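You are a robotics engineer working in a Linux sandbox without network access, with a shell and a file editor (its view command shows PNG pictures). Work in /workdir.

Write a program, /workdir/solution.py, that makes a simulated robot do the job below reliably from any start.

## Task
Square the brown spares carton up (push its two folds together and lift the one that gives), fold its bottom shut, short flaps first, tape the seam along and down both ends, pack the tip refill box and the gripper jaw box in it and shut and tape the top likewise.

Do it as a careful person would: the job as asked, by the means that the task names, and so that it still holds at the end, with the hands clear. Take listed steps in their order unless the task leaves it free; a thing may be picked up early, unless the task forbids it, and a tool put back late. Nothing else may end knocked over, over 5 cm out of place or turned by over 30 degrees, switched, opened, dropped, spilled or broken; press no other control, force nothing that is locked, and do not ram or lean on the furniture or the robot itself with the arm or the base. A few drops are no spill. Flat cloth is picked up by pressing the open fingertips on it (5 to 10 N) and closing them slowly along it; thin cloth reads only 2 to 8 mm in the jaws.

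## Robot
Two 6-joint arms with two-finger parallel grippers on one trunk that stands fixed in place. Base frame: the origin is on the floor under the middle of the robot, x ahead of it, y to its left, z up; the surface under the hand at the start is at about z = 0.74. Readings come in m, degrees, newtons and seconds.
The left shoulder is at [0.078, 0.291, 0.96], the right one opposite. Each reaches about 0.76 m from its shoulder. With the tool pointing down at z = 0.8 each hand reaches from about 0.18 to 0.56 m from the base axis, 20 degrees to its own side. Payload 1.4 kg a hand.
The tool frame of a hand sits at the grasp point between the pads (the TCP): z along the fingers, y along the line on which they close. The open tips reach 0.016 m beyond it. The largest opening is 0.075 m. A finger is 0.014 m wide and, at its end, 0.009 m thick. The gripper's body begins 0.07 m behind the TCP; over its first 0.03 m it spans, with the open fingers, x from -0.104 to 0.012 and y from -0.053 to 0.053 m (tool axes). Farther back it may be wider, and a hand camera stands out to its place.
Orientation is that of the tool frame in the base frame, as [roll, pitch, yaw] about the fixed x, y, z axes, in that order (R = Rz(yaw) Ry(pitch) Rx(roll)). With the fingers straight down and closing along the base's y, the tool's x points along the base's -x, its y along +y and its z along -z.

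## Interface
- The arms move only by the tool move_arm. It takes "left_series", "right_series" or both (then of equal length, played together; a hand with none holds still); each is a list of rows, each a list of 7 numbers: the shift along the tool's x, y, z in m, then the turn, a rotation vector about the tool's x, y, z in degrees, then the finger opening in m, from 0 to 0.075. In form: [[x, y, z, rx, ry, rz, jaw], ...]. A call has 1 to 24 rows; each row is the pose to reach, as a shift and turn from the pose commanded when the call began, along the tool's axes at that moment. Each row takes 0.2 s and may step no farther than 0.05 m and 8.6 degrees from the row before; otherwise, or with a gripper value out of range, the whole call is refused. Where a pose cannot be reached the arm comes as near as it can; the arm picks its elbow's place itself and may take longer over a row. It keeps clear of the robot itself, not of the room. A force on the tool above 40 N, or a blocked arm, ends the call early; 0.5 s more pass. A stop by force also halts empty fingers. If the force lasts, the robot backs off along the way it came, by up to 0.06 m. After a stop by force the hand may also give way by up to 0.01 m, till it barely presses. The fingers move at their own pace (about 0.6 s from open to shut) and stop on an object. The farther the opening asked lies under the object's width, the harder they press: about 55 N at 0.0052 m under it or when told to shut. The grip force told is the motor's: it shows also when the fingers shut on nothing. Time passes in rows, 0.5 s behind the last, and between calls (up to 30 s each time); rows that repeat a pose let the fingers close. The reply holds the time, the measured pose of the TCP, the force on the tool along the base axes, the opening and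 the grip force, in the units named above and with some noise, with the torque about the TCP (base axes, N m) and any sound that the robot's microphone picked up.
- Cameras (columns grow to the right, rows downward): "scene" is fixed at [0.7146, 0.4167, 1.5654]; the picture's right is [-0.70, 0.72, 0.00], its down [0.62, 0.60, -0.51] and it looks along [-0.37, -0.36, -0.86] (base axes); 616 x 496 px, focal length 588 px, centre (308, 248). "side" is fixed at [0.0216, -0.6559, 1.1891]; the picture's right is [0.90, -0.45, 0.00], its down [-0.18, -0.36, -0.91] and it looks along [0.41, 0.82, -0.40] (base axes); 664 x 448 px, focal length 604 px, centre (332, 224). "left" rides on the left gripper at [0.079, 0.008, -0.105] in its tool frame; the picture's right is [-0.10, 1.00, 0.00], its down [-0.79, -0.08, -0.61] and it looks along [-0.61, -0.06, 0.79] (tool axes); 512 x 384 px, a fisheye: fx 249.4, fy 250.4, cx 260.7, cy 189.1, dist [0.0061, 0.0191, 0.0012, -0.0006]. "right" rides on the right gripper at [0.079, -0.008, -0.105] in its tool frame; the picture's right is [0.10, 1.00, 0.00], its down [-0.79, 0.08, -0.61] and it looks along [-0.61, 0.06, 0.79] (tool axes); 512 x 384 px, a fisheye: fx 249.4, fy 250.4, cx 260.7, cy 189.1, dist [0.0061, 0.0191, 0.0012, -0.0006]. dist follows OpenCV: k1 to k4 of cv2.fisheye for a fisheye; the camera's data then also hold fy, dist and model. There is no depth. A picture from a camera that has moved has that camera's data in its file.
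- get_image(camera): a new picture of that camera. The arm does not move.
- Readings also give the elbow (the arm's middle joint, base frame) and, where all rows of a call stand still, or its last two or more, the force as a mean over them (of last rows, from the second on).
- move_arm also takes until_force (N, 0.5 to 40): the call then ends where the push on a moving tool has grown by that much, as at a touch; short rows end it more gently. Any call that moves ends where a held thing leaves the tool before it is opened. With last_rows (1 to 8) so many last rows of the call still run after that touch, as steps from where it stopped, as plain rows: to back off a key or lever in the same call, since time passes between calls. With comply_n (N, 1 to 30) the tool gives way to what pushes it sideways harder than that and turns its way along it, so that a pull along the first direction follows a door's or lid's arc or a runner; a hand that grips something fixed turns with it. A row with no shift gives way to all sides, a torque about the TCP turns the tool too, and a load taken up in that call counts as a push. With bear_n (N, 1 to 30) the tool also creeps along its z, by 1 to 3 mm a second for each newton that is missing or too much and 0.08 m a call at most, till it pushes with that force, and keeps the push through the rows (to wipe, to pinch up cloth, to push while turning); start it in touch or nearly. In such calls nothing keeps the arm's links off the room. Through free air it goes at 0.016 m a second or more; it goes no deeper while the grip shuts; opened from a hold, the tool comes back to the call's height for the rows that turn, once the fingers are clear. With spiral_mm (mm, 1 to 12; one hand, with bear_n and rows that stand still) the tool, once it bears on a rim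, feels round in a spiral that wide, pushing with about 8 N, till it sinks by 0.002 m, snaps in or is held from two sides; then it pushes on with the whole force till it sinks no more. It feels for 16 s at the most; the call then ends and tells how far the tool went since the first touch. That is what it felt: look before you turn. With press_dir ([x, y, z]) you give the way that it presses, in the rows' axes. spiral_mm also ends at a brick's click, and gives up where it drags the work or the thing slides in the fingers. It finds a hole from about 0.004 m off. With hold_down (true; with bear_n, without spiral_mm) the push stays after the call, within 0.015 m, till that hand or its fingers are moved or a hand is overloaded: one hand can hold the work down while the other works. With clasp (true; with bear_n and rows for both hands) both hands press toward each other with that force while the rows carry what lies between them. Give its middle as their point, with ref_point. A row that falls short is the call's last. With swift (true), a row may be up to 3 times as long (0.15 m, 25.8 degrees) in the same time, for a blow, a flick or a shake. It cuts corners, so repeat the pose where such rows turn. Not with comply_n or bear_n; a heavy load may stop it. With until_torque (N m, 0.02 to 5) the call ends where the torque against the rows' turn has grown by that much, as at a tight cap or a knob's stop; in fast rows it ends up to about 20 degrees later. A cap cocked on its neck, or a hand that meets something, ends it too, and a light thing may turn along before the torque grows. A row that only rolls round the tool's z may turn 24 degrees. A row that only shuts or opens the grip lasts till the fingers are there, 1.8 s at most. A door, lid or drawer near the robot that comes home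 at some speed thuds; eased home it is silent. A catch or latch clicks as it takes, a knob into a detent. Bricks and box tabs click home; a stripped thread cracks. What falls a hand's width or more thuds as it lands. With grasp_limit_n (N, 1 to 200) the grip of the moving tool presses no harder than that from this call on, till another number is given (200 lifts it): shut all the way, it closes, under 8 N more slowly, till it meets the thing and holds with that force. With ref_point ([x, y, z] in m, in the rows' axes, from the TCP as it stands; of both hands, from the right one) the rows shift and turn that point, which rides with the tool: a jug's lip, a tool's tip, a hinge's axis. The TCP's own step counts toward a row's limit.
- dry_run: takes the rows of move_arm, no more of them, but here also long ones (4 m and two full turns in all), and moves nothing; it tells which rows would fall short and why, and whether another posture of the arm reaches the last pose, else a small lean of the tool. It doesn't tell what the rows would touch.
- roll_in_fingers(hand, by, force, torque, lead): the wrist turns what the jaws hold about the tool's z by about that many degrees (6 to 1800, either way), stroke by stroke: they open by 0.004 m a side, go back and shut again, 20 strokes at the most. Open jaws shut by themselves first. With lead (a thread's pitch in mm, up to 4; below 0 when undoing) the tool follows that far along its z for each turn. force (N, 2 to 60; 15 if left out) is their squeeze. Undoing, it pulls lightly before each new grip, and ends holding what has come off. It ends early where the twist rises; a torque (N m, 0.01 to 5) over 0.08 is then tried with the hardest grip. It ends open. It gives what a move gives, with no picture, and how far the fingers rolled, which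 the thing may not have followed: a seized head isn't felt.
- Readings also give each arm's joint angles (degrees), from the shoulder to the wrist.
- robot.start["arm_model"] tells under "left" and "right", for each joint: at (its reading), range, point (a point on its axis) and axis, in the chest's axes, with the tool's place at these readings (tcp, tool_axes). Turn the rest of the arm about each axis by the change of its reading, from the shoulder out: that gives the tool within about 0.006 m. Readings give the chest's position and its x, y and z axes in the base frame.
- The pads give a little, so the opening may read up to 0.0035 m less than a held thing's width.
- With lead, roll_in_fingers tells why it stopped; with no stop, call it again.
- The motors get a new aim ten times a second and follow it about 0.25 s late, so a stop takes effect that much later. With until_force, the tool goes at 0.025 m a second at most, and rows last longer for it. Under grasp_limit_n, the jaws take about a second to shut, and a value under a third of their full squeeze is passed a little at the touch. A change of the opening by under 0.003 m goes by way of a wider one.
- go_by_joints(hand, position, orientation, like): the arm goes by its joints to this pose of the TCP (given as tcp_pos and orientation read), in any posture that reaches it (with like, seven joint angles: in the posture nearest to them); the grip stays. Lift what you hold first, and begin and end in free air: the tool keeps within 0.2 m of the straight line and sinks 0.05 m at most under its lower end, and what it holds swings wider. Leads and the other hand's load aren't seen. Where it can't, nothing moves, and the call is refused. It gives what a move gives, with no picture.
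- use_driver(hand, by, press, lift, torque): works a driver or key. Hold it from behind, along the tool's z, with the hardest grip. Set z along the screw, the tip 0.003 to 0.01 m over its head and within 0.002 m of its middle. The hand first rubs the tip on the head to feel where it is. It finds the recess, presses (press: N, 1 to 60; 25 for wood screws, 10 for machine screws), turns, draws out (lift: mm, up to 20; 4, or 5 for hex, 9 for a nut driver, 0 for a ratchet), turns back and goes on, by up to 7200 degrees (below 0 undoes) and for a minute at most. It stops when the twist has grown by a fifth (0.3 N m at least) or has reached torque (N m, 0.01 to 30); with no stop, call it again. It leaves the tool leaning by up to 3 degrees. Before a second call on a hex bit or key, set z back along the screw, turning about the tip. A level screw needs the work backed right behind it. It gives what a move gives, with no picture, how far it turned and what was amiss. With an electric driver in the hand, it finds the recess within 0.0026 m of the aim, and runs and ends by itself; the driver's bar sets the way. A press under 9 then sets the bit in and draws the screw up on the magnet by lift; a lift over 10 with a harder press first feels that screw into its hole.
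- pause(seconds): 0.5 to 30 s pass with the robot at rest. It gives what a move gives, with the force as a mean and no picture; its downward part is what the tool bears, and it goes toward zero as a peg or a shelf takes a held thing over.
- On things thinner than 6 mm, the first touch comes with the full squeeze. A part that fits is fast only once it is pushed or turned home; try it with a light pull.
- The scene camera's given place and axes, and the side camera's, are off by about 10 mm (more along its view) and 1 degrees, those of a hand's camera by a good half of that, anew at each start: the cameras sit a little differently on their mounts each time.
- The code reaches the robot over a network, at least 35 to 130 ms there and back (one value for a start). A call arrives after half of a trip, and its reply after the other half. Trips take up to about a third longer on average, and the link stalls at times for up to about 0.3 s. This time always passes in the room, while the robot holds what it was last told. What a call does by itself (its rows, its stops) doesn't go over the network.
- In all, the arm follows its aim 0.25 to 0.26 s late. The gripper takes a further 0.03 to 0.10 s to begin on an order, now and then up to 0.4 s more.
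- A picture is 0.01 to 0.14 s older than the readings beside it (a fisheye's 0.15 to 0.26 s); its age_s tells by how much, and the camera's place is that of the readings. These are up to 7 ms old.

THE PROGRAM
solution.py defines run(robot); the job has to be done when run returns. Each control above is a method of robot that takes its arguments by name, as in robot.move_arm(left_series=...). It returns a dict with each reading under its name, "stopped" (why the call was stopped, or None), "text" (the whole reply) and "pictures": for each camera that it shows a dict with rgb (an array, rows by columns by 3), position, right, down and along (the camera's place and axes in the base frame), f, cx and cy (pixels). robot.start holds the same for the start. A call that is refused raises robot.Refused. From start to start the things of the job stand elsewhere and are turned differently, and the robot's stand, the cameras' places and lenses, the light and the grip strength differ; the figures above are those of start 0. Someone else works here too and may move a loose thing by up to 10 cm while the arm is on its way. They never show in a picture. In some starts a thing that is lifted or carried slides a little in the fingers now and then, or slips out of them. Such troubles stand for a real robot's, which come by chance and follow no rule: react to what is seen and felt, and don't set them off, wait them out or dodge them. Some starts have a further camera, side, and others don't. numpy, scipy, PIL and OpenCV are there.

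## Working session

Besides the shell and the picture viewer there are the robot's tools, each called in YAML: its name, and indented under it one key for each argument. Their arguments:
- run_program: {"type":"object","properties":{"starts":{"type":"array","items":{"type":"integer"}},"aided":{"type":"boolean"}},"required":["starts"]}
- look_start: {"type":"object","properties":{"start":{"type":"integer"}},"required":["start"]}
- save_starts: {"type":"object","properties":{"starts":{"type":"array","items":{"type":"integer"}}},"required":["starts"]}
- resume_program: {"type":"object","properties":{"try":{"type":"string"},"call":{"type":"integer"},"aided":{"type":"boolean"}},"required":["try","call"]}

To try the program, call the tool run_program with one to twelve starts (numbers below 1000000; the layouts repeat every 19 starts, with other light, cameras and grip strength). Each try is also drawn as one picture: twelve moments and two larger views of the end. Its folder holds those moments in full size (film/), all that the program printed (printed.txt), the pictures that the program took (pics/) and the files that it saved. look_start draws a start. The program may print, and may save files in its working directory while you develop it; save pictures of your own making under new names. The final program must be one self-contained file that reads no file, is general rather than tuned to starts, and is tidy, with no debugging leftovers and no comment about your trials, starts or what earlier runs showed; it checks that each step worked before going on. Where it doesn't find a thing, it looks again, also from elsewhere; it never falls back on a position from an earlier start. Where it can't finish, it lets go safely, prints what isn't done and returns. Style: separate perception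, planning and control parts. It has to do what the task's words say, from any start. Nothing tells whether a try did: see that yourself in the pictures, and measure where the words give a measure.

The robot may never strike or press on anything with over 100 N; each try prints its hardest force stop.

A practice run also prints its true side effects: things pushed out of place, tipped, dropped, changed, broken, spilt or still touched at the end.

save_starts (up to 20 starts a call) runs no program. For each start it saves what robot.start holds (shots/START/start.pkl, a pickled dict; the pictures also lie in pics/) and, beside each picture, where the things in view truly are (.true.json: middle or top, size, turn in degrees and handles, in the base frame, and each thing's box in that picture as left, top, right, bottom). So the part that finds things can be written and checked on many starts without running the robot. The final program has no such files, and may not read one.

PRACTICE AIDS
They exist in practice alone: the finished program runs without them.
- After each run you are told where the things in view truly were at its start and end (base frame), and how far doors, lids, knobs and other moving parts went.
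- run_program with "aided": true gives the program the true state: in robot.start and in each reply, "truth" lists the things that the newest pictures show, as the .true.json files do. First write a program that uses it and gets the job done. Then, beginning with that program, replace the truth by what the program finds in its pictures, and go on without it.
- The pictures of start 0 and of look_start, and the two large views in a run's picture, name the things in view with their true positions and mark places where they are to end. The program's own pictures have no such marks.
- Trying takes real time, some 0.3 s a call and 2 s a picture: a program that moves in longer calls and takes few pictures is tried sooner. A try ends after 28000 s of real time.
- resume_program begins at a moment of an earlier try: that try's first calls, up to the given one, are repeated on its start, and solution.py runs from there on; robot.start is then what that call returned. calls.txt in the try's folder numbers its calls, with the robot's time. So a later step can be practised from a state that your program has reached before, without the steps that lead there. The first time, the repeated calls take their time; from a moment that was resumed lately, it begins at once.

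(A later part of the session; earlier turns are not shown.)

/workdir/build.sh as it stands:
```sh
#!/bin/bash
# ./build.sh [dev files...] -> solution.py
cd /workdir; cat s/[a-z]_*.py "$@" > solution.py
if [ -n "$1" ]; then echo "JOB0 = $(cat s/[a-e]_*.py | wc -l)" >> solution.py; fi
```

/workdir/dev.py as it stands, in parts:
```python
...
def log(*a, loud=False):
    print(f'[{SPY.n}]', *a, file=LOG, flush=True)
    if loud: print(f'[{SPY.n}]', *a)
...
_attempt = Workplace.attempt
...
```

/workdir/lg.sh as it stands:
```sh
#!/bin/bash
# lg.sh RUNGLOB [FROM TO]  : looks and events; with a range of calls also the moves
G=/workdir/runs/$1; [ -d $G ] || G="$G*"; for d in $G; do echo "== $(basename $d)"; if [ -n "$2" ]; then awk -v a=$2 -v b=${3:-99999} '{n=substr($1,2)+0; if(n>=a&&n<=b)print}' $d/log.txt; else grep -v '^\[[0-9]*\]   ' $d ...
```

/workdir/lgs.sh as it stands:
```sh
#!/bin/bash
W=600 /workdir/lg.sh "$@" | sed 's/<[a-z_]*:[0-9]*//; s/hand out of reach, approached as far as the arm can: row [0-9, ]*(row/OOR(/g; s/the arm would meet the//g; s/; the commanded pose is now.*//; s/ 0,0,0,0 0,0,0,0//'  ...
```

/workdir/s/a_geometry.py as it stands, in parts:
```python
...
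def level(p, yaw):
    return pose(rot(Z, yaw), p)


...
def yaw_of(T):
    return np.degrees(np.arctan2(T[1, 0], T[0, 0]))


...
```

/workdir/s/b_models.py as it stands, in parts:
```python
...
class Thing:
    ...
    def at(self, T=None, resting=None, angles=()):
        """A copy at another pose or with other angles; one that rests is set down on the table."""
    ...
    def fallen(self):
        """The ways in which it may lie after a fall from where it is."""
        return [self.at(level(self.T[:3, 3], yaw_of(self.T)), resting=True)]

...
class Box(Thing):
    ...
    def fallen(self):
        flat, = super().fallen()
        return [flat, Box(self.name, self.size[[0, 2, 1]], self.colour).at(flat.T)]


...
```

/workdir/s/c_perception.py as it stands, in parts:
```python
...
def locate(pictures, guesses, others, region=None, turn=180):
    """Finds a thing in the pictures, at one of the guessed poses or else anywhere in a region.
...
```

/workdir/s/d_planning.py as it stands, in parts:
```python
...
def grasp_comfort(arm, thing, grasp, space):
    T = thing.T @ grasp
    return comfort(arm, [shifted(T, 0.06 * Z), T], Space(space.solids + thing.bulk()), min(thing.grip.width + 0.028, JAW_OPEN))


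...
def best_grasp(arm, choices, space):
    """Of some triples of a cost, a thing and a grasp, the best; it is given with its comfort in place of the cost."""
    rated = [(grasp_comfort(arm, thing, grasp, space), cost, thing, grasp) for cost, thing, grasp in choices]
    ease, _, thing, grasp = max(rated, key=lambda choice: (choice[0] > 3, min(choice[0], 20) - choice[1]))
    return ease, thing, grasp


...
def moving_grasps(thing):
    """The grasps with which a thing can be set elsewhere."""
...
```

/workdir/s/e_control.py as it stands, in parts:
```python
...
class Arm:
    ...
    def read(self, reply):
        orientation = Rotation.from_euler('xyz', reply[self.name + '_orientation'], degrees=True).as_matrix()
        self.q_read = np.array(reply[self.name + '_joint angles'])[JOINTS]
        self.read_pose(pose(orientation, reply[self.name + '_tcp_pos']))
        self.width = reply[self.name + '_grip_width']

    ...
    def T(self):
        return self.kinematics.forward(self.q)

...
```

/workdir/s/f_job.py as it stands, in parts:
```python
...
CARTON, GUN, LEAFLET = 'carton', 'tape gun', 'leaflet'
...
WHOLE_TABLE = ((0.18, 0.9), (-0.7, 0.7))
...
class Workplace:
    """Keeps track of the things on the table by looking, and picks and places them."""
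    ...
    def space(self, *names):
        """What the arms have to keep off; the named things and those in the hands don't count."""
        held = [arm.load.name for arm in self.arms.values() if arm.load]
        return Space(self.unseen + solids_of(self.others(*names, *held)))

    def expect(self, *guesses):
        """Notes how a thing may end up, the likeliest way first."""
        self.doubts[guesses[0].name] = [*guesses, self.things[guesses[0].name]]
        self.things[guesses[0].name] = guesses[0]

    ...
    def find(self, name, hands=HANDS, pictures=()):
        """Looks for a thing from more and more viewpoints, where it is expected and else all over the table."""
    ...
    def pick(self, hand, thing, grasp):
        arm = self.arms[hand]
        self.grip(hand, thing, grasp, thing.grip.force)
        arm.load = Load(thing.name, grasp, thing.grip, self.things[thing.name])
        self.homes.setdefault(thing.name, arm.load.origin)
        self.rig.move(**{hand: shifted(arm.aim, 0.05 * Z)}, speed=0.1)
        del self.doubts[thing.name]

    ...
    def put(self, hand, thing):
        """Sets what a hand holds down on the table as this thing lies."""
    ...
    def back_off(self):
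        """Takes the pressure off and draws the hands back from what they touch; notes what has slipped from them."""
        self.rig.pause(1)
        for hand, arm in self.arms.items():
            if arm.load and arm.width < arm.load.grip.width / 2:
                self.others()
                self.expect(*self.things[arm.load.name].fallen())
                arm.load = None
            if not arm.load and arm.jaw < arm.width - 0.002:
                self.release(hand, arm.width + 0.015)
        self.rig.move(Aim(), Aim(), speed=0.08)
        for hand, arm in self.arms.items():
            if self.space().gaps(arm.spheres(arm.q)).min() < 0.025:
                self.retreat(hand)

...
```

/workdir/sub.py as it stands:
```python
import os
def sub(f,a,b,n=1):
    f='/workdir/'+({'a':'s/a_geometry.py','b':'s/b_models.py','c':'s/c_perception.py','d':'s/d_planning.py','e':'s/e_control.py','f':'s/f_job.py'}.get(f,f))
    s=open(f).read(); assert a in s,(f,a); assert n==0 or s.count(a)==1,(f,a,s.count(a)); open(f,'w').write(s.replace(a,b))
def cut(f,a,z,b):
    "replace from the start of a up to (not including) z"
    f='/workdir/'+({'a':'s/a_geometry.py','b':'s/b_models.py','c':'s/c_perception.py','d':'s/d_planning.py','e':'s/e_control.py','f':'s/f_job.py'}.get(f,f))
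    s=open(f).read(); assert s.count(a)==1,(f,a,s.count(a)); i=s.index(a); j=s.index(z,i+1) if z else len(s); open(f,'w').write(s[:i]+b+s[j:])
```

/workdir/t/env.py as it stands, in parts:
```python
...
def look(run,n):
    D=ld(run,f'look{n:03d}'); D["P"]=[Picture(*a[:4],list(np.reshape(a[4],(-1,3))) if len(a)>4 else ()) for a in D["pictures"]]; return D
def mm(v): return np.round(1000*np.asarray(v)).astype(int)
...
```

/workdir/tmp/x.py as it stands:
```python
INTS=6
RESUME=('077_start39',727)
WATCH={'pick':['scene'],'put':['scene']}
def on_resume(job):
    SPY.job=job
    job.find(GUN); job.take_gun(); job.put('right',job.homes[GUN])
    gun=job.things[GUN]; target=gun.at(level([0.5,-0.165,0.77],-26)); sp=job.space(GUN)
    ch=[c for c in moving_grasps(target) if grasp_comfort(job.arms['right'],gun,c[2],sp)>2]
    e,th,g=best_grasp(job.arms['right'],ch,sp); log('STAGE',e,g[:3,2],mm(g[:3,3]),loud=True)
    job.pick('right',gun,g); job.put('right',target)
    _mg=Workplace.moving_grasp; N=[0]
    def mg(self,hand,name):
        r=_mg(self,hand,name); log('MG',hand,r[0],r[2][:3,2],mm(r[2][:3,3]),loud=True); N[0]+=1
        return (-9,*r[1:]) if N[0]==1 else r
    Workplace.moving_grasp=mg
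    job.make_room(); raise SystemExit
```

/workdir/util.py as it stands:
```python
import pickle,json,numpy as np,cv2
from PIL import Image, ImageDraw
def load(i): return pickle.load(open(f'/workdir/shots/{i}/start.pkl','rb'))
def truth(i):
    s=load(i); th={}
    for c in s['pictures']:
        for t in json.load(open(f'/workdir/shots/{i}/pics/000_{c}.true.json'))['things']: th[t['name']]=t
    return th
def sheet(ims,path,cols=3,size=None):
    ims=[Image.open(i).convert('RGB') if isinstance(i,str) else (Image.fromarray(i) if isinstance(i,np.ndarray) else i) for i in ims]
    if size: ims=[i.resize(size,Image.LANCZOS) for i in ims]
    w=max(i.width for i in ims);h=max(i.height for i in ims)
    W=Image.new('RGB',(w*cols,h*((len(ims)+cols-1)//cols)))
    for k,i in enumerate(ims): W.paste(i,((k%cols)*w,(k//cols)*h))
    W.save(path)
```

resume_program:
  try: "077_start39"
  call: 727
  aided: true

```text
start 39: the program crashed; ended at 1431 s after 20 calls; force stops 0; side effects: none; picture: runs/080_start39/film.png
truly, at the start (base frame, m): brown spares carton middle [0.455, 0.088, 0.742], turned -106.0 degrees; tip refill box middle [0.516, 0.347, 0.761], turned 1.0 degrees; brown spares carton inside top [0.412, 0.1, 0.813], turned -106.0 degrees; gripper jaw box middle [0.578, -0.242, 0.758], turned -132.0 degrees; blue tape gun middle [0.38, -0.329, 0.769], turned -82.0 degrees; brown spares carton right top flap middle [0.486, -0.103, 0.744], turned to -0.0 degrees (shut 90.0, open 0.0); brown spares carton right wall middle [0.407, -0.081, 0.744], turned to 2.0 degrees (shut 90.0, open 0.0)
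truly, at the end (base frame, m): brown spares carton middle [0.465, 0.034, 0.792], turned -32.0 degrees; tip refill box middle [0.381, -0.047, 0.768], turned -33.0 degrees; brown spares carton front top flap middle [0.45, 0.01, 0.865], turned to 51.0 degrees (shut 90.0, open 0.0); brown spares carton left top flap middle [0.368, 0.011, 0.84], turned to 88.0 degrees (shut 90.0, open 0.0); brown spares carton back top flap middle [0.406, -0.066, 0.866], turned to 51.0 degrees (shut 90.0, open 0.0); brown spares carton left wall middle [0.337, 0.029, 0.792], turned to 88.5 degrees (shut 90.0, open 0.0); brown spares carton back wall middle [0.391, -0.089, 0.792], turned to 91.5 degrees (shut 90.0, open 0.0); brown spares carton right top flap middle [0.488, -0.067, 0.836], turned to 95.4 degrees (shut 90.0, open 0.0); brown spares carton right wall middle [0.518, -0.085, 0.792], turned to 88.5 degrees (shut 90.0, open 0.0); blue tape gun middle [0.416, -0.641, 0.767], turned -99.0 degrees; brown spares carton front bottom flap middle [0.446, 0.004, 0.742], turned to 90.0 degrees (shut 90.0, open 0.0); leaflet middle [0.739, 0.114, 0.873], turned -89.0 degrees; brown spares carton right bottom flap middle [0.487, -0.067, 0.745], turned to 89.7 degrees (shut 90.0, open 0.0); brown spares carton back bottom flap middle [0.41, -0.059, 0.742], turned to 90.0 degrees (shut 90.0, open 0.0)
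truly, parts that move: brown spares carton right top flap turns from 90 (shut) to 0 (open) degrees: -0 at the start, -0 to 95.4 on the way, 95.4 at the end; brown spares carton right wall turns from 90 (shut) to 0 (open) degrees: 2 at the start, 2 to 88.5 on the way, 88.5 at the end; brown spares carton front top flap turns from 90 (shut) to 0 (open) degrees: 51 at the start, 51 to 51 on the way, 51 at the end; brown spares carton back top flap turns from 90 (shut) to 0 (open) degrees: 51 at the start, 51 to 51 on the way, 51 at the end; brown spares carton left top flap turns from 90 (shut) to 0 (open) degrees: 88 at the start, 88 to 88 on the way, 88 at the end; brown spares carton left wall turns from 90 (shut) to 0 (open) degrees: 88.5 at the start, 88.5 to 88.5 on the way, 88.5 at the end; brown spares carton back wall turns from 90 (shut) to 0 (open) degrees: 91.5 at the start, 91.5 to 91.5 on the way, 91.5 at the end; brown spares carton front bottom flap turns from 90 (shut) to 0 (open) degrees: 90 at the start, 90 to 90 on the way, 90 at the end
Traceback (most recent call last):
  File "solution.py", line 2689, in run
    try: _run(SPY)
         ~~~~^^^^^
  File "solution.py", line 2532, in run
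    job = Job(robot)
  File "solution.py", line 2688, in <lambda>
    Job.__init__ = lambda self, robot: (self.__dict__.update(job.__dict__), globals().get('on_resume', lambda j: 0)(self))[0]
                                                                            ~~~~~~~~~~~~~~~~~~~~~~~~~~~~~~~~~~~~~~~^^^^^^
  File "solution.py", line 2710, in on_resume
    job.find(GUN); job.take_gun(); job.put('right',job.homes[GUN])
    ~~~~~~~~^^^^^
  File "solution.py", line 2670, in find_
    r = _find(self, *a, **k); keep(f'state{SPY.n:04d}.pkl', (SPY.t, SPY.step, self)); return r
  File "solution.py", line 1777, in find
    raise Failed(f'the {name} is nowhere to be seen')
<run_path>.Failed: the tape gun is nowhere to be seen
```

```bash
cd /workdir; C=150 ./lgs.sh 080_start39 | grep " L"; grep -n "^def \|^class " s/c_perception.py; sed -n '/^def colour_spots/,/^def seen_grasp/p' s/c_perception.py | head -5; awk '/^def search/,/^def seen_grasp/' s/c_perception.py
```

```text
[732] L1 find:69 tape gun glimpsed 29/69 s25.2 2s [562 -760 769] y-174
[737] L2 find:69 tape gun lost 3s [509 -133 769] y-23 err [220 611 -6] 16.3
[742] L3 find:69 tape gun lost 5s [509 -133 769] y-23
[747] L4 find:69 tape gun lost 7s [509 -133 769] y-23 err [220 611 -6] 16.3
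22:def sample(image, pixels):
27:def nearest_solid(solids, origin, rays):
31:def nearest_sphere(spheres, origin, rays):
38:def camera_pose(data):
42:class Picture:
125:def marks_of(thing):
130:def blends(colour, background):
135:def outline(picture, thing, others):
165:def find_edges(picture, points, outward, colours, window):
196:def camera_effects(picture, points, worth):
202:def robust_step(effects, misses, scales, state):
215:def fit(pictures, things, freedoms, others=(), reach=0.025):
262:def filling(solids):
274:def depth_of(picture, solids):
279:def search(pictures, thing, others, region, yaws, count=3):
310:def colour_votes(pictures, colour, spots, others):
321:def search_postures(pictures, thing, others, count=5):
363:def cover(picture, carton, others):
369:def with_short_flaps(pictures, carton, guesses, others):
378:def locate(pictures, guesses, others, region=None, turn=180):
420:def seen_grasp(picture, mount, thing, grasp):
428:def in_view(picture, points, solids):
433:def taped_shares(pictures, carton, others):
456:def colour_share(picture, box):
462:def shows_inside(picture, carton, box):
474:def sight(picture, carton, camera, q=None):
488:def sight_fingers(picture, hand):
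508:def calibrate(kinematics, mounts, sightings, carton):
548:class Cameras:
def search(pictures, thing, others, region, yaws, count=3):
    """Tries a resting thing at all places of a region, turned by each yaw; gives where it covers its colours best."""
    cell, border = 0.005, 64
    xs, ys = (np.arange(low - border * cell, high + border * cell, cell) for low, high in region)
    floor = np.stack(np.meshgrid(xs, ys, indexing='ij'), axis=-1).reshape(-1, 2)
    points, colours = filling(thing.solids())
    points = points - thing.T[:3, 3] * [1, 1, 0]
    storey = 0.01 if np.ptp(points[:, 2]) < 0.08 else 0.025
    layers = list(zip(colours, TABLE + storey * np.round((points[:, 2] - TABLE) / storey)))
    maps = {layer: np.zeros((len(xs), len(ys)), np.float32) for layer in layers}
    for picture in pictures:
        hidden = depth_of(picture, solids_of(others))
        veil = np.minimum(picture.veil, hidden)
        evidence = {colour: np.where(cv2.resize(hidden, picture.size) < 9, 0, 1).astype(np.float32)
                    * picture.evidence(colour) for colour in set(colours)}
        for (colour, height), layer in maps.items():
            spots = np.c_[floor, np.full(len(floor), height)]
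            values = sample(evidence[colour], picture.project(spots).reshape(*layer.shape, 2))
            layer += values * picture.sees(spots, veil).reshape(layer.shape)
    scores = np.zeros((len(yaws), len(xs) - 2 * border, len(ys) - 2 * border), np.float32)
    for score, yaw in zip(scores, yaws):
        for layer, (i, j) in zip(layers, border + np.round((points @ rot(Z, yaw).T)[:, :2] / cell).astype(int)):
            score += maps[layer][i:i + score.shape[0], j:j + score.shape[1]]
    places = []
    while len(places) < count and scores.max() > 0.15 * len(points):
        k, i, j = np.unravel_index(scores.argmax(), scores.shape)
        places.append(thing.at(pose(rot(Z, yaws[k]) @ thing.T[:3, :3], [xs[i + border], ys[j + border], 0])))
        scores[abs(wrapped(yaws - yaws[k], thing.period)) < 20, max(i - 5, 0):i + 6, max(j - 5, 0):j + 6] = 0
    return places


def colour_votes(pictures, colour, spots, others):
    """For each spot of a table, how many pictures show a colour there that no other thing explains, less those that don't."""
    around, votes = solids_of(others), np.zeros(spots.shape[:2])
    for picture in pictures:
        explained = depth_of(picture, [(solid, T) for solid, T in around if blends(colour, solid.colour)]) < 9
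        shown = np.where(picture.evidence(colour) > 0, 1 - cv2.resize(np.float32(explained), picture.size), -1)
        seen = picture.sees(spots.reshape(-1, 3), np.minimum(picture.veil, depth_of(picture, around)))
        votes += sample(shown, picture.project(spots.reshape(-1, 3)).reshape(*votes.shape, 2)) * seen.reshape(votes.shape)
    return votes


def search_postures(pictures, thing, others, count=5):
    """Tries a thing at random in any posture and at any height; gives the poses in which it covers its colours best.

    Each try begins with one of the thing's solids where its colour has the most votes. The best are bettered in small steps.
    """
    cell, chance = 0.007, np.random.default_rng(0)
    low, high = np.array(FALLING_ROOM).T
    shape = ((high - low) / cell).astype(int)
    spots = low + cell * (np.indices(shape).reshape(3, -1).T + 0.5)
    parts = [(solid, T) for solid, T in thing.parts() if solid.colour and solid.half.min() > 0.004]
    votes = [colour_votes(pictures, solid.colour, spots.reshape(shape[0], -1, 3), others).reshape(shape) for solid, _ in parts]
    pivot = np.mean([T[:3, 3] for _, T in parts], axis=0)
    fillings = [filling([part])[0] - pivot for part in parts]

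    def merits_of(turns, places):
        merits = 0
        for vote, points in zip(votes, fillings):
            cells = (points @ turns.transpose(0, 2, 1) + places[:, None] - low) / cell - 0.5
            merits += map_coordinates(vote, cells.T, order=0, cval=-len(pictures)).mean(axis=0)
        return merits

    tries = []
    for vote, (solid, T) in zip(votes, parts):
        seeds = np.argsort(-uniform_filter(vote, int(2 * solid.half.min() / cell)).ravel())[:int(np.prod(2 * solid.half / cell))]
        turns = Rotation.from_quat(chance.normal(size=(10000, 4))).as_matrix()
        places = spots[chance.choice(seeds, len(turns))] + turns @ (pivot - T[:3, 3])
        best = np.argsort(-merits_of(turns, places))[:50]
        tries.append((turns[best], places[best]))
    turns, places = map(np.concatenate, zip(*tries))
    for spread in np.geomspace(1, 0.1, 200):
        new_turns = Rotation.from_rotvec(0.3 * spread * chance.normal(size=places.shape)).as_matrix() @ turns
        new_places = places + 0.015 * spread * chance.normal(size=places.shape)
        better = merits_of(new_turns, new_places) > merits_of(turns, places)
        turns[better], places[better] = new_turns[better], new_places[better]
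    found = []
    for k in np.argsort(-merits_of(turns, places)):
        aloft = thing.at(pose(turns[k], places[k]) @ pose(p=-pivot), resting=False)
        if len(found) < count and all(np.greater(apart(aloft.T, other.T), (0.05, 25)).any() for other in found):
            found.append(aloft.at(resting=aloft.corners()[:, 2].min() < TABLE + 0.025))
    return found


def cover(picture, carton, others):
    """How many of the rays that should meet the carton show card, less those that don't."""
    shown = depth_of(picture, carton.solids()) < np.minimum(picture.veil, depth_of(picture, solids_of(others)))
    return (2 * sample(picture.mask('card'), picture.grid) - 1)[shown].sum()


def with_short_flaps(pictures, carton, guesses, others):
    """Short flaps show too few edges to be measured: each gets its first guessed angle, unless another fits clearly better."""
    for flap in product(ENDS, HANDS):
        choices = [carton.at(angles={flap: angle}) for angle in dict.fromkeys(guess.angles[flap] for guess in guesses)]
        carton = choices[0] if len(choices) == 1 else max(choices, key=lambda choice: 12 * (choice is choices[0]) + sum(
            cover(picture, choice, others) for picture in pictures))
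    return carton


def locate(pictures, guesses, others, region=None, turn=180):
    """Finds a thing in the pictures, at one of the guessed poses or else anywhere in a region.

    Gives the thing as it fits best and a verdict: 'seen', 'hidden' if the pictures can't tell, or 'lost';
    or, with the verdict 'glimpsed', a place in the region that deserves a better look.
    """
    def merit(result):
        """Of fits that look alike, the first is preferred, and then the nearest to a guess of the same posture."""
        T = result.things[0].T
        way = min(length((T - guess.T)[:3, 3]) + length((T - guess.T)[2, :3]) for guess in guesses)
        return 2 * result.found[0] - result.expected[0] - 100 * min(way, 0.5) + 15 * (result is results[0])

    def share(result):
        return result.found[0] / max(result.expected[0], 1)

    def try_out(places):
        results.extend(fit(pictures, [place], [place.freedoms()], others) for place in places)

    def in_doubt():
        best = max(results, key=merit)
        return region is not None and (share(best) < 0.75 or best.found[0] < 25)

    results = []
    try_out(guesses)
    if in_doubt():
        for guess in guesses:
            yaws = np.arange(-min(turn, guess.period / 2), min(turn, guess.period / 2), 6.0)
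            try_out(search(pictures, guess, others, region, yaws))
    if in_doubt() and isinstance(guesses[0], Gun) and len(guesses) > 1:
        try_out(search_postures(pictures, guesses[0], others))
        try_out(max(results, key=merit).things)
    best = max(results, key=merit)
    sharp = best.scatter < max(0.009, 2 * min(picture.slack[0] for picture in pictures))
    if best.found[0] >= 25 and share(best) >= best.things[0].plainness and sharp:
        if isinstance(best.things[0], Carton):
            return with_short_flaps(list(map(Picture.seen_from, pictures, best.cameras)), best.things[0], guesses, others), 'seen'
        return best.things[0], 'seen'
    if region is not None and best.found[0] >= 15 and share(best) > 0.4:
        return best.things[0], 'glimpsed'
    return guesses[0], 'lost' if results[0].expected[0] >= 25 and share(results[0]) < guesses[0].plainness else 'hidden'


def seen_grasp(picture, mount, thing, grasp):
```

```bash
cd /workdir; export OMP_NUM_THREADS=1; grep -n "FALLING_ROOM =" s/*.py; cat > tmp/t1.py <<'E'
exec(open('/workdir/t/env.py').read())
for run,n in (('080_start39',1),('080_start39',2),('079_start39',2)):
  D=look(run,n); g=D['guesses'][0]
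  for reg in (WHOLE_TABLE,((0.1,0.9),(-0.95,0.5))):
    t=time.time(); th,v=locate(D['P'],g.fallen(),D['others'],reg); print(run,n,v,mm(th.T[:3,3]),round(yaw_of(th.T)),th.T[2,2].round(2),round(time.time()-t))
E
python3 tmp/t1.py
```

```text
s/c_perception.py:18:FALLING_ROOM = ((0.17, 0.8), (-0.75, 0.5), (TABLE - 0.01, TABLE + 0.28))    # where a dropped thing may have come to rest
080_start39 1 seen [ 431 -805  775] 178 -1.0 8
080_start39 1 seen [ 431 -805  775] 178 -1.0 9
080_start39 2 seen [ 430 -802  775] 179 -1.0 13
080_start39 2 seen [ 430 -802  775] 179 -1.0 15
079_start39 2 seen [ 430 -806  775] 178 -1.0 8
079_start39 2 seen [ 430 -806  775] 178 -1.0 9
```

```bash
cd /workdir; python3 - <<'E'
from sub import *
sub('c',"((0.17, 0.8), (-0.75, 0.5),","((0.17, 0.8), (-0.85, 0.5),")
E
sed -i 's/    job.find(GUN); job.take_gun()/    job.expect(*job.things[GUN].fallen()); job.find(GUN); job.take_gun()/' tmp/x.py; ./build.sh dev.py tmp/x.py
```

```text
(no output)
```

resume_program:
  try: "077_start39"
  call: 727
  aided: true

```text
start 39: the program crashed; ended at 1466 s after 38 calls; force stops 0; side effects: none; picture: runs/081_start39/film.png
truly, at the start (base frame, m): brown spares carton middle [0.455, 0.088, 0.742], turned -106.0 degrees; tip refill box middle [0.516, 0.347, 0.761], turned 1.0 degrees; brown spares carton inside top [0.412, 0.1, 0.813], turned -106.0 degrees; gripper jaw box middle [0.578, -0.242, 0.758], turned -132.0 degrees; blue tape gun middle [0.38, -0.329, 0.769], turned -82.0 degrees; brown spares carton right top flap middle [0.486, -0.103, 0.744], turned to -0.0 degrees (shut 90.0, open 0.0); brown spares carton right wall middle [0.407, -0.081, 0.744], turned to 2.0 degrees (shut 90.0, open 0.0)
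truly, at the end (base frame, m): brown spares carton middle [0.465, 0.034, 0.792], turned -32.0 degrees; blue tape gun middle [0.371, -0.509, 0.767], turned -40.0 degrees; brown spares carton left top flap middle [0.368, 0.011, 0.84], turned to 88.0 degrees (shut 90.0, open 0.0); brown spares carton left wall middle [0.337, 0.029, 0.792], turned to 88.5 degrees (shut 90.0, open 0.0); brown spares carton front top flap middle [0.45, 0.01, 0.865], turned to 51.0 degrees (shut 90.0, open 0.0); brown spares carton back top flap middle [0.406, -0.066, 0.866], turned to 51.0 degrees (shut 90.0, open 0.0); brown spares carton back wall middle [0.391, -0.089, 0.792], turned to 91.5 degrees (shut 90.0, open 0.0); brown spares carton front bottom flap middle [0.446, 0.004, 0.742], turned to 90.0 degrees (shut 90.0, open 0.0)
truly, parts that move: brown spares carton right top flap turns from 90 (shut) to 0 (open) degrees: -0 at the start, -0 to 95.4 on the way, 95.4 at the end; brown spares carton right wall turns from 90 (shut) to 0 (open) degrees: 2 at the start, 2 to 88.5 on the way, 88.5 at the end; brown spares carton front top flap turns from 90 (shut) to 0 (open) degrees: 51 at the start, 51 to 51 on the way, 51 at the end; brown spares carton back top flap turns from 90 (shut) to 0 (open) degrees: 51 at the start, 51 to 51 on the way, 51 at the end; brown spares carton left top flap turns from 90 (shut) to 0 (open) degrees: 88 at the start, 88 to 88 on the way, 88 at the end; brown spares carton left wall turns from 90 (shut) to 0 (open) degrees: 88.5 at the start, 88.5 to 88.5 on the way, 88.5 at the end; brown spares carton back wall turns from 90 (shut) to 0 (open) degrees: 91.5 at the start, 91.5 to 91.5 on the way, 91.5 at the end; brown spares carton front bottom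 flap turns from 90 (shut) to 0 (open) degrees: 90 at the start, 90 to 90 on the way, 90 at the end
[765] INTERRUPTED swing_gun_over:633<take_gun:623 stopped in row 16 (right hand): the held thing left the tool; the commanded pose is now the measured one
Traceback (most recent call last):
  File "solution.py", line 2689, in run
    try: _run(SPY)
         ~~~~^^^^^
  File "solution.py", line 2532, in run
    job = Job(robot)
  File "solution.py", line 2688, in <lambda>
    Job.__init__ = lambda self, robot: (self.__dict__.update(job.__dict__), globals().get('on_resume', lambda j: 0)(self))[0]
                                                                            ~~~~~~~~~~~~~~~~~~~~~~~~~~~~~~~~~~~~~~~^^^^^^
  File "solution.py", line 2710, in on_resume
    job.expect(*job.things[GUN].fallen()); job.find(GUN); job.take_gun(); job.put('right',job.homes[GUN])
                                                          ~~~~~~~~~~~~^^
  File "solution.py", line 2326, in take_gun
    self.swing_gun_over()
    ~~~~~~~~~~~~~~~~~~~^^
  File "solution.py", line 2336, in swing_gun_over
    self.rig.move(right=tools, speed=0.08)
    ~~~~~~~~~~~~~^^^^^^^^^^^^^^^^^^^^^^^^^
  File "solution.py", line 1600, in move
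    self._play({hand: steps + steps[-1:] * hold for hand, steps in plan.items()}, **options)
    ~~~~~~~~~~^^^^^^^^^^^^^^^^^^^^^^^^^^^^^^^^^^^^^^^^^^^^^^^^^^^^^^^^^^^^^^^^^^^^^^^^^^^^^^
  File "solution.py", line 2639, in play
    try: _play(self, plan, **k)
         ~~~~~^^^^^^^^^^^^^^^^^
  File "solution.py", line 1642, in _play
    return self._ended_early(list(plan), reply['stopped'])
           ~~~~~~~~~~~~~~~~~^^^^^^^^^^^^^^^^^^^^^^^^^^^^^^
  File "solution.py", line 1657, in _ended_early
    raise Interrupted(stop or 'a pose was out of reach')
<run_path>.Interrupted: stopped in row 16 (right hand): the held thing left the tool; the commanded pose is now the measured one
```

```bash
cd /workdir; cat > tmp/x.py <<'E'
INTS=10
RESUME=('077_start39',727)
WATCH={'pick':['scene'],'put':['scene']}
def on_resume(job):
    SPY.job=job
    job.expect(*job.things[GUN].fallen()); job.find(GUN)
    _attempt(job,job.stow_gun)
    def stage():
        gun=job.things[GUN]; target=gun.at(level([0.5,-0.165,0.77],-26)); sp=job.space(GUN)
        ch=[c for c in moving_grasps(target) if grasp_comfort(job.arms['right'],gun,c[2],sp)>2]
        e,th,g=best_grasp(job.arms['right'],ch,sp); log('STAGE',e,g[:3,2],mm(g[:3,3]),loud=True)
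        job.pick('right',gun,g); job.put('right',target)
    _attempt(job,stage)
    _mg=Workplace.moving_grasp; N=[0]
    def mg(self,hand,name):
        r=_mg(self,hand,name); log('MG',hand,r[0],r[2][:3,2],mm(r[2][:3,3]),loud=True); N[0]+=1
        return (-9,*r[1:]) if N[0]==1 else r
    Workplace.moving_grasp=mg
    _attempt(job,job.make_room); raise SystemExit
E
./build.sh dev.py tmp/x.py
```

```text
(no output)
```

resume_program:
  try: "077_start39"
  call: 727
  aided: true

```text
start 39: the program ran to its end; ended at 1750 s after 211 calls; force stops 0; side effects: none; picture: runs/082_start39/film.png
truly, at the start (base frame, m): brown spares carton middle [0.455, 0.088, 0.742], turned -106.0 degrees; tip refill box middle [0.516, 0.347, 0.761], turned 1.0 degrees; brown spares carton inside top [0.412, 0.1, 0.813], turned -106.0 degrees; gripper jaw box middle [0.578, -0.242, 0.758], turned -132.0 degrees; blue tape gun middle [0.38, -0.329, 0.769], turned -82.0 degrees; brown spares carton right top flap middle [0.486, -0.103, 0.744], turned to -0.0 degrees (shut 90.0, open 0.0); brown spares carton right wall middle [0.407, -0.081, 0.744], turned to 2.0 degrees (shut 90.0, open 0.0)
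truly, at the end (base frame, m): brown spares carton middle [0.43, 0.042, 0.792], turned -35.0 degrees; blue tape gun middle [0.32, -0.429, 0.769], turned -68.0 degrees; brown spares carton back wall middle [0.351, -0.077, 0.792], turned to 91.5 degrees (shut 90.0, open 0.0); brown spares carton left top flap middle [0.333, 0.024, 0.84], turned to 87.9 degrees (shut 90.0, open 0.0); brown spares carton front top flap middle [0.415, 0.02, 0.866], turned to 50.8 degrees (shut 90.0, open 0.0); brown spares carton left wall middle [0.303, 0.044, 0.792], turned to 88.5 degrees (shut 90.0, open 0.0); brown spares carton back top flap middle [0.367, -0.055, 0.865], turned to 51.3 degrees (shut 90.0, open 0.0); brown spares carton right top flap middle [0.449, -0.059, 0.836], turned to 95.1 degrees (shut 90.0, open 0.0); brown spares carton right wall middle [0.478, -0.079, 0.792], turned to 88.5 degrees (shut 90.0, open 0.0); brown spares carton front bottom flap middle [0.41, 0.013, 0.742], turned to 90.0 degrees (shut 90.0, open 0.0)
truly, parts that move: brown spares carton right top flap turns from 90 (shut) to 0 (open) degrees: -0 at the start, -0 to 95.4 on the way, 95.1 at the end; brown spares carton right wall turns from 90 (shut) to 0 (open) degrees: 2 at the start, 2 to 88.5 on the way, 88.5 at the end; brown spares carton front top flap turns from 90 (shut) to 0 (open) degrees: 51 at the start, 50.8 to 51.1 on the way, 50.8 at the end; brown spares carton back top flap turns from 90 (shut) to 0 (open) degrees: 51 at the start, 51 to 51.4 on the way, 51.3 at the end; brown spares carton left top flap turns from 90 (shut) to 0 (open) degrees: 88 at the start, 87.9 to 88 on the way, 87.9 at the end; brown spares carton left wall turns from 90 (shut) to 0 (open) degrees: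 88.5 at the start, 88.5 to 88.5 on the way, 88.5 at the end; brown spares carton back wall turns from 90 (shut) to 0 (open) degrees: 91.5 at the start, 91.5 to 91.5 on the way, 91.5 at the end; brown spares carton front bottom flap turns from 90 (shut) to 0 (open) degrees: 90 at the start, 90 to 90 on the way, 90 at the end
[828] STAGE -34.46942869404593 [-0.1  0.4 -0.9] [  6 192  -3]
[859] MG right -7.154067149926862 [-0.1  0.7 -0.7] [ -2 251  -3]
[859] MG left 3.131592995029251 [ 0.3 -0.7 -0.6] [  2 222  -3]
[890] MG right 19.504277234936925 [ 0.  -0.2 -1. ] [  2 222  -3]
[903] INTERRUPTED go:145<put:187 stopped in row 10 (right hand): the held thing left the tool; the commanded pose is now the measured one
[912] MG right 16.94681453193648 [ 0.1 -0.5 -0.9] [  6 192  -3]
[938] END 1749s cpu 151
```

```bash
cd /workdir; C=150 ./lgs.sh 082_start39 828 940; python3 - <<'E'
import cv2,glob,numpy as np
f=[x for x in sorted(glob.glob('/workdir/runs/082_start39/w*.jpg')) if int(x[-14:-10])>828]; print([x[-14:-10] for x in f])
f=f[:12]
ims=[cv2.resize(cv2.imread(x)[40:440,60:560],(375,300)) for x in f]
while len(ims)<12: ims.append(ims[0]*0)
cv2.imwrite('/workdir/tmp/a.png',np.vstack([np.hstack(ims[i:i+4]) for i in (0,4,8)]))
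E
```

```text
== 082_start39
[828] L9 find:69 tape gun seen 85/85 s3.1 0s [349 -486 769] y1 err [3 -4 0] 0.8
[828] STAGE -34.46942869404593 [-0.1 0.4 -0.9] [6 192 -3]
[829] go:145 r e[-2 1 0] w50 F[-1 1 0] 
[833] L10 confirm:82 tape gun seen 91/111 s2.7 0s [347 -492 769] y1 err [1 -9 0] 0.7
[834] grip:154 r e[-4 4 -1] w50 F[0 0 1] 
[835] grip:157 r e[0 1 -2] w50 F[-2 1 0] 
[836] grip:157 r e[5 -1 0] w50 F[-1 2 1] 
[837] grip:157 r e[1 -1 0] w50 F[1 0 0] 
[838] grip:158 r e[0 -1 0] w22 F[2 0 0] 
[839] pick:167 r e[4 -2 -1] w22 F[-1 0 -4] 
[842] go:145 r e[-15 -12 7] w22 F[1 -1 -3] | [415 -29 792] y-29 r0 p0 w92 51,95,51,88
[844] put:188 r e[-6 -1 23] w22 F[-2 0 1] 
[846] put:189 r e[-1 6 18] w22 F[-2 1 2] 
[848] put:189 r e[-25 -15 -16] w22 F[-4 0 0] | [399 -42 792] y-40 r0 p0 w92 51,95,51,88
[850] put:189 r e[-27 -19 -15] w22 F[4 2 0] 
[852] put:190 r e[-16 -15 6] w22 F[-3 0 -1] 
[854] release:180 r e[-17 -15 1] w22 F[-5 -3 3] 
[855] release:181 r e[-16 -15 -6] w47 F[0 0 -1] 
[856] leave:197 r e[-29 -21 -23] w47 F[2 1 0] 
[859] L11 find:69 tape gun seen 32/42 s2.9 0s [479 -176 769] y-28 err [4 -4 0] 0.7
[859] MG right -7.154067149926862 [-0.1 0.7 -0.7] [-2 251 -3]
[859] MG left 3.131592995029251 [0.3 -0.7 -0.6] [2 222 -3]
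[859] route lack left 76 go:145
[860] go:145 r e[-7 -2 0] w47 F[0 0 0] 
[861] go:145 l e[0 -1 1] w50 F[-4 0 0] 
[865] L12 confirm:82 tape gun seen 79/121 s2.9 0s [472 -176 769] y-29 err [-3 -5 0] 0.0
[866] grip:154 l e[0 0 3] w50 F[0 0 1] 
[867] grip:157 l e[4 -2 3] w50 F[-2 1 1] 
[868] grip:157 l e[3 -2 2] w50 F[-3 2 1] 
[869] grip:157 l e[2 -1 1] w50 F[1 1 2] 
[870] grip:158 l e[-5 -1 0] w22 F[2 0 3] | [393 -39 792] y-38 r0 p0 w92 51,95,51,88
[871] pick:167 l e[-2 -2 -4] w22 F[0 1 -6] | [392 -38 792] y-38 r0 p0 w92 51,95,51,88
[872] route lack left 30 go:145
[874] go:145 l e[-6 -2 -6] w22 F[1 -2 -5] | [388 -29 792] y-39 r0 p0 w92 51,95,51,88
[875] put:188 l e[-4 -3 2] w22 F[0 0 -2] | [389 -29 792] y-39 r0 p0 w92 51,95,51,88
[877] put:189 l e[-4 -6 3] w22 F[-1 0 -3] | [389 -29 792] y-38 r0 p0 w92 51,95,51,88
[879] put:189 l e[0 -2 2] w22 F[-2 2 -3] | [391 -26 792] y-37 r0 p0 w92 51,95,51,88
[881] put:189 l e[0 -2 2] w22 F[-1 2 -2] | [391 -26 792] y-36 r0 p0 w92 51,95,51,88
[883] put:190 l e[2 -5 8] w22 F[0 3 -3] 
[885] release:180 l e[1 -6 4] w22 F[-2 1 1] 
[886] release:181 l e[2 -5 5] w47 F[-2 2 1] | [391 -25 792] y-36 r0 p0 w92 51,95,51,88
[887] leave:197 l e[2 -1 0] w47 F[0 0 -1] 
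[890] L13 find:69 tape gun seen 72/111 s2.9 9s [425 -317 769] y33 err [2 -5 0] 0.6
[890] MG right 19.504277234936925 [0. -0.2 -1. ] [2 222 -3]
[891] go:145 l e[-3 -1 -3] w47 F[0 0 0] 
[893] go:145 r e[1 -2 -3] w50 F[0 -1 0] 
[896] L14 confirm:82 tape gun seen 41/63 s3.4 0s [423 -312 769] y33 err [0 0 0] 0.8
[897] grip:154 r e[-2 -4 -2] w50 F[0 -1 1] | [391 -25 792] y-36 r1 p-0 w92 51,95,51,88
[898] grip:157 r e[2 0 -2] w50 F[-2 -2 1] 
[899] grip:157 r e[1 1 -1] w50 F[-1 -1 1] 
[900] grip:158 r e[0 2 0] w22 F[0 -1 0] 
[901] pick:167 r e[1 5 0] w22 F[0 -1 -5] 
[903] INTERRUPTED go:145 stopped in row 10 (right hand): the held thing left the tool
[903] go:145 r e[0 0 0] w0 F[-2 0 0] 
[905] back_off:257 l e[0 0 0] w47 F[0 0 -1] r e[1 1 0] w0 F[-1 0 0] 
[908] view:58 l e[1 0 -1] w47 F[0 0 -1] 
[909] view:58 r e[-1 3 0] w0 F[1 1 -1] 
[912] L15 find:69 tape gun seen 126/132 s3.7 11s [425 -456 769] y28 err [3 -8 0] 0.1
[912] MG right 16.94681453193648 [0.1 -0.5 -0.9] [6 192 -3]
[913] go:145 r e[-2 -3 -3] w50 F[0 0 1] 
[916] L16 confirm:82 tape gun seen 84/90 s2.9 0s [420 -451 769] y28 err [-2 -3 0] 0.5
[917] grip:154 r e[-6 -4 0] w50 F[-1 2 4] | [391 -25 792] y-36 r0 p-0 w92 51,95,51,88
[918] grip:157 r e[0 0 1] w50 F[-1 0 4] 
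[919] grip:158 r e[3 1 2] w22 F[-1 0 3] 
[920] pick:167 r e[5 1 1] w22 F[0 0 -6] 
[922] go:145 r e[-2 1 -2] w22 F[2 2 -5] 
[923] put:188 r e[-7 1 -3] w22 F[0 0 -3] 
[925] put:189 r e[0 3 -4] w22 F[-1 1 -2] 
[927] put:189 r e[3 0 0] w22 F[-1 0 -5] 
[929] put:189 r e[-1 0 -1] w22 F[-1 0 -6] 
[931] put:190 r e[1 -4 3] w22 F[-1 0 1] 
[933] release:180 r e[1 -4 2] w22 F[-1 -1 4] 
[934] release:181 r e[1 -4 2] w46 F[-2 0 2] 
[935] leave:197 r e[6 -3 6] w46 F[0 -1 -1] 
[938] L17 find:69 tape gun seen 94/104 s3.0 0s [319 -587 769] y13 err [4 -1 0] 0.6
[938] END 1749s cpu 151
['0839', '0844', '0846', '0848', '0850', '0852', '0871', '0875', '0877', '0879', '0881', '0883', '0901', '0920', '0923', '0925', '0927', '0929', '0931']
```

View /workdir/tmp/a.png

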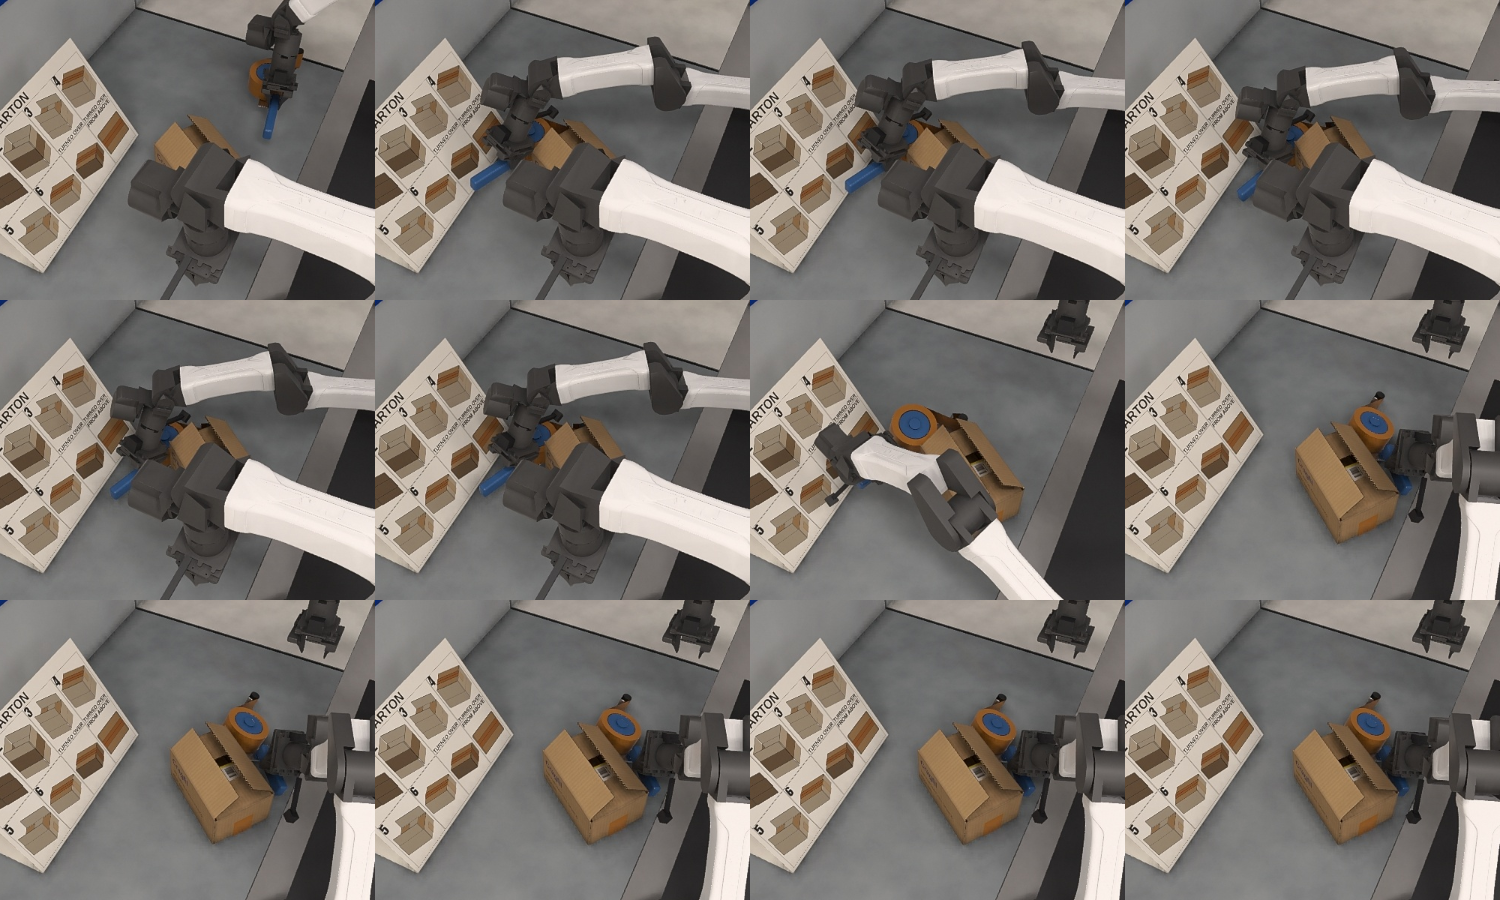

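```bash
cd /workdir; python3 - <<'E'
from sub import *
sub('f',"""                self.expect(*self.things[arm.load.name].fallen())
                arm.load = None
""","""                self.expect(*self.things[arm.load.name].fallen())
                self.doubts.setdefault(CARTON, [self.things[CARTON]])
                arm.load = None
""")
E
C=150 ./lgs.sh 077_start31 68 90; C=150 ./lgs.sh 077_start41 66 88;  C=150 ./lgs.sh 077_start39 490 515;  C=150 ./lgs.sh 077_start39 553 590
```

```text
== 077_start31
[69] L4 find:69 leaflet seen 565/599 s1.7 1s [691 29 741] y-92 err [3 -4 0] 0.0
[69] L5 find:69 tape gun seen 263/336 s2.4 9s [255 -481 769] y1 err [-1 -6 0] 0.0
[69] L6 find:69 tip refill box seen 175/225 s2.1 5s [482 374 761] y70 err [-2 3 0] 0.1
[69] L7 find:69 gripper jaw box seen 169/249 s2.4 5s [469 -250 758] y-41 err [-2 -4 0] 1.0
[69] STEP square the carton up 146s cpu 55
[70] go:145 l e[1 0 0] w75 F[-3 -2 0] | [380 56 746] y-85 r90 p0 w2 0,-0,0,0
[71] go:145 r e[-3 1 1] w75 F[0 0 -1] 
[74] L8 confirm:82 tip refill box seen 55/72 s2.6 0s [483 373 761] y-111 err [-1 1 0] 0.6
[75] grip:154 l e[0 -1 16] w75 F[0 0 7] 
[75] INTERRUPTED grip:156 the fingers met the tip refill box
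[77] back_off:247 l e[0 -1 16] w75 F[0 1 10] r e[-5 2 1] w75 F[-1 0 -2] 
[78] retreat:257 l e[1 -1 -2] w75 F[0 0 0] 
[79] view:58 l e[-3 1 -1] w75 F[2 0 2] 
[80] view:58 r e[-2 -1 -4] w75 F[0 0 0] 
[83] L9 find:69 tip refill box seen 133/167 s2.5 5s [425 389 761] y-105 err [1 2 0] 0.1
[84] go:145 l e[-3 0 2] w75 F[1 0 1] 
[86] go:145 r e[-2 1 1] w75 F[-2 0 0] 
[89] L10 confirm:82 gripper jaw box seen 81/93 s2.8 0s [470 -250 758] y140 err [-2 -5 0] 0.3
[90] grip:154 r e[-2 0 0] w75 F[0 0 0] 
== 077_start41
[67] go:145 l e[-3 -1 1] w75 F[-2 -1 -1] | [371 73 746] y-126 r90 p0 w2 0,-0,0,0
[68] go:145 r e[-4 0 1] w75 F[0 0 -1] 
[72] L8 confirm:82 tip refill box seen 78/92 s2.7 0s [435 359 761] y-84 err [-1 4 0] 0.3
[73] grip:154 l e[11 0 13] w75 F[-1 0 8] 
[73] INTERRUPTED grip:156 the fingers met the tip refill box
[75] back_off:247 l e[11 -1 13] w75 F[-2 1 7] r e[-5 1 1] w75 F[0 0 0] 
[76] retreat:257 l e[1 -3 0] w75 F[1 0 -1] 
[77] view:58 l e[-3 1 0] w75 F[2 0 1] 
[78] view:58 r e[-2 1 0] w75 F[-3 -2 -1] 
[81] L9 find:69 tip refill box seen 133/151 s2.7 6s [518 349 761] y-91 err [1 3 0] 0.4
[82] go:145 l e[2 -1 1] w75 F[-3 -1 1] 
[83] go:145 r e[-4 -1 0] w75 F[1 1 1] 
[86] L10 confirm:82 tip refill box seen 80/92 s2.7 0s [516 350 761] y-92 err [-2 4 0] 0.2
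[87] grip:154 l e[0 -1 -1] w75 F[0 1 0] | [371 73 746] y-126 r90 p0 w2 0,0,0,0
[88] grip:158 l e[1 0 -1] w51 F[0 -1 3] 
== 077_start39
[493] L46 find:69 carton seen 4s [363 2 795] y-91 up1.0 w93 1,-24,2,-24 90,97,90,97 err [-1 -1 2] 0.2 truew93 1,-21,0,-22 90,92,90,93
[494] go:145 l e[8 -2 9] w75 F[-4 -1 0] 
[495] go:145 r e[-2 0 6] w0 F[1 0 1] 
[498] L47 confirm:82 tip refill box seen 62/62 s2.6 0s [533 357 761] y178 err [0 1 0] 0.2
[499] grip:154 l e[7 -1 20] w75 F[-1 -1 8] | [364 4 793] y-91 r0 p-0 w93 1,-21,0,-22
[499] INTERRUPTED grip:156 the fingers met the tip refill box
[501] back_off:247 l e[8 -1 20] w75 F[0 0 8] r e[-3 -1 6] w0 F[1 0 1] 
[502] retreat:257 l e[6 -2 3] w75 F[0 0 0] 
[503] view:58 l e[0 0 8] w75 F[1 0 1] | [364 3 793] y-91 r-0 p-0 w93 1,-21,0,-22
[506] L48 find:69 tip refill box seen 89/89 s3.1 5s [549 408 761] y176 err [4 1 0] 0.3
[507] go:145 l e[11 -3 12] w75 F[-3 0 0] 
[511] L49 confirm:82 tip refill box seen 39/39 s2.6 0s [544 411 761] y175 err [0 3 0] 0.7
[512] grip:154 l e[0 -2 3] w75 F[0 0 1] 
[513] grip:157 l e[1 1 -3] w75 F[-4 0 1] 
[514] grip:157 l e[1 2 -2] w75 F[-1 0 -1] 
[515] grip:157 l e[-2 2 -2] w75 F[1 -1 0] 
== 077_start39
[553] view:58 r e[3 3 6] w0 F[-2 -1 -2] 
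[556] L54 find:69 carton seen 2s [362 3 795] y-91 up1.0 w93 1,-24,2,-24 90,97,90,97 err [-1 -1 1] 0.1 truew93 1,-21,0,-22 90,90,90,90
[556] STEP pack the gripper jaw box 1077s cpu 246
[557] go:145 l e[-3 -1 -2] w0 F[-1 -1 -1] 
[558] go:145 r e[4 2 8] w75 F[-3 1 1] 
[561] L55 confirm:82 gripper jaw box seen 73/81 s2.9 0s [600 -366 758] y-149 err [0 -4 0] 0.1
[562] grip:154 r e[3 3 11] w75 F[0 0 0] 
[562] INTERRUPTED grip:156 the fingers met the gripper jaw box
[564] back_off:247 l e[-2 -1 -2] w0 F[-1 -1 -2] r e[5 3 11] w75 F[0 0 1] 
[565] retreat:257 r e[4 5 5] w75 F[2 0 0] 
[566] view:58 r e[1 -2 8] w75 F[2 -1 0] 
[569] L56 find:69 gripper jaw box seen 95/104 s3.7 1s [601 -367 758] y-150 err [1 -4 0] 0.7
[570] go:145 r e[2 5 15] w75 F[-2 0 0] 
[574] L57 confirm:82 gripper jaw box seen 46/84 s4.0 0s [606 -376 758] y-149 err [6 -13 0] 0.4
[575] grip:154 r e[1 6 4] w75 F[2 0 -2] 
[576] grip:157 r e[-2 4 -3] w75 F[4 0 -1] 
[577] grip:157 r e[38 -4 53] w75 F[-2 0 1] 
[578] grip:157 r e[8 -2 18] w75 F[0 1 0] 
[579] grip:158 r e[1 -1 9] w51 F[-3 1 0] 
[580] pick:167 r e[-6 0 -8] w51 F[-1 0 -2] 
[582] INTERRUPTED go:145 a pose was out of reach
[582] go:145 r e[-3 1 -5] w51 F[1 1 -2] 
[584] back_off:247 l e[-1 -1 0] w0 F[-1 0 -1] r e[-4 2 -7] w51 F[0 0 -2] 
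[585] retreat:257 r e[-4 1 -16] w51 F[3 -1 -3] 
[586] go:145 r e[-4 1 -8] w51 F[2 2 0] 
[587] L58 measure_grasp:173 grasp 27/36 [-0.4 0.2 11.4 0.6 -1.6 4.5]
[590] L59 confirm:82 carton seen 1s [362 4 795] y-91 up1.0 w94 1,-24,1,-24 90,97,90,97 err [0 1 1] 0.9 truew93 1,-21,0,-22 90,90,90,90
```

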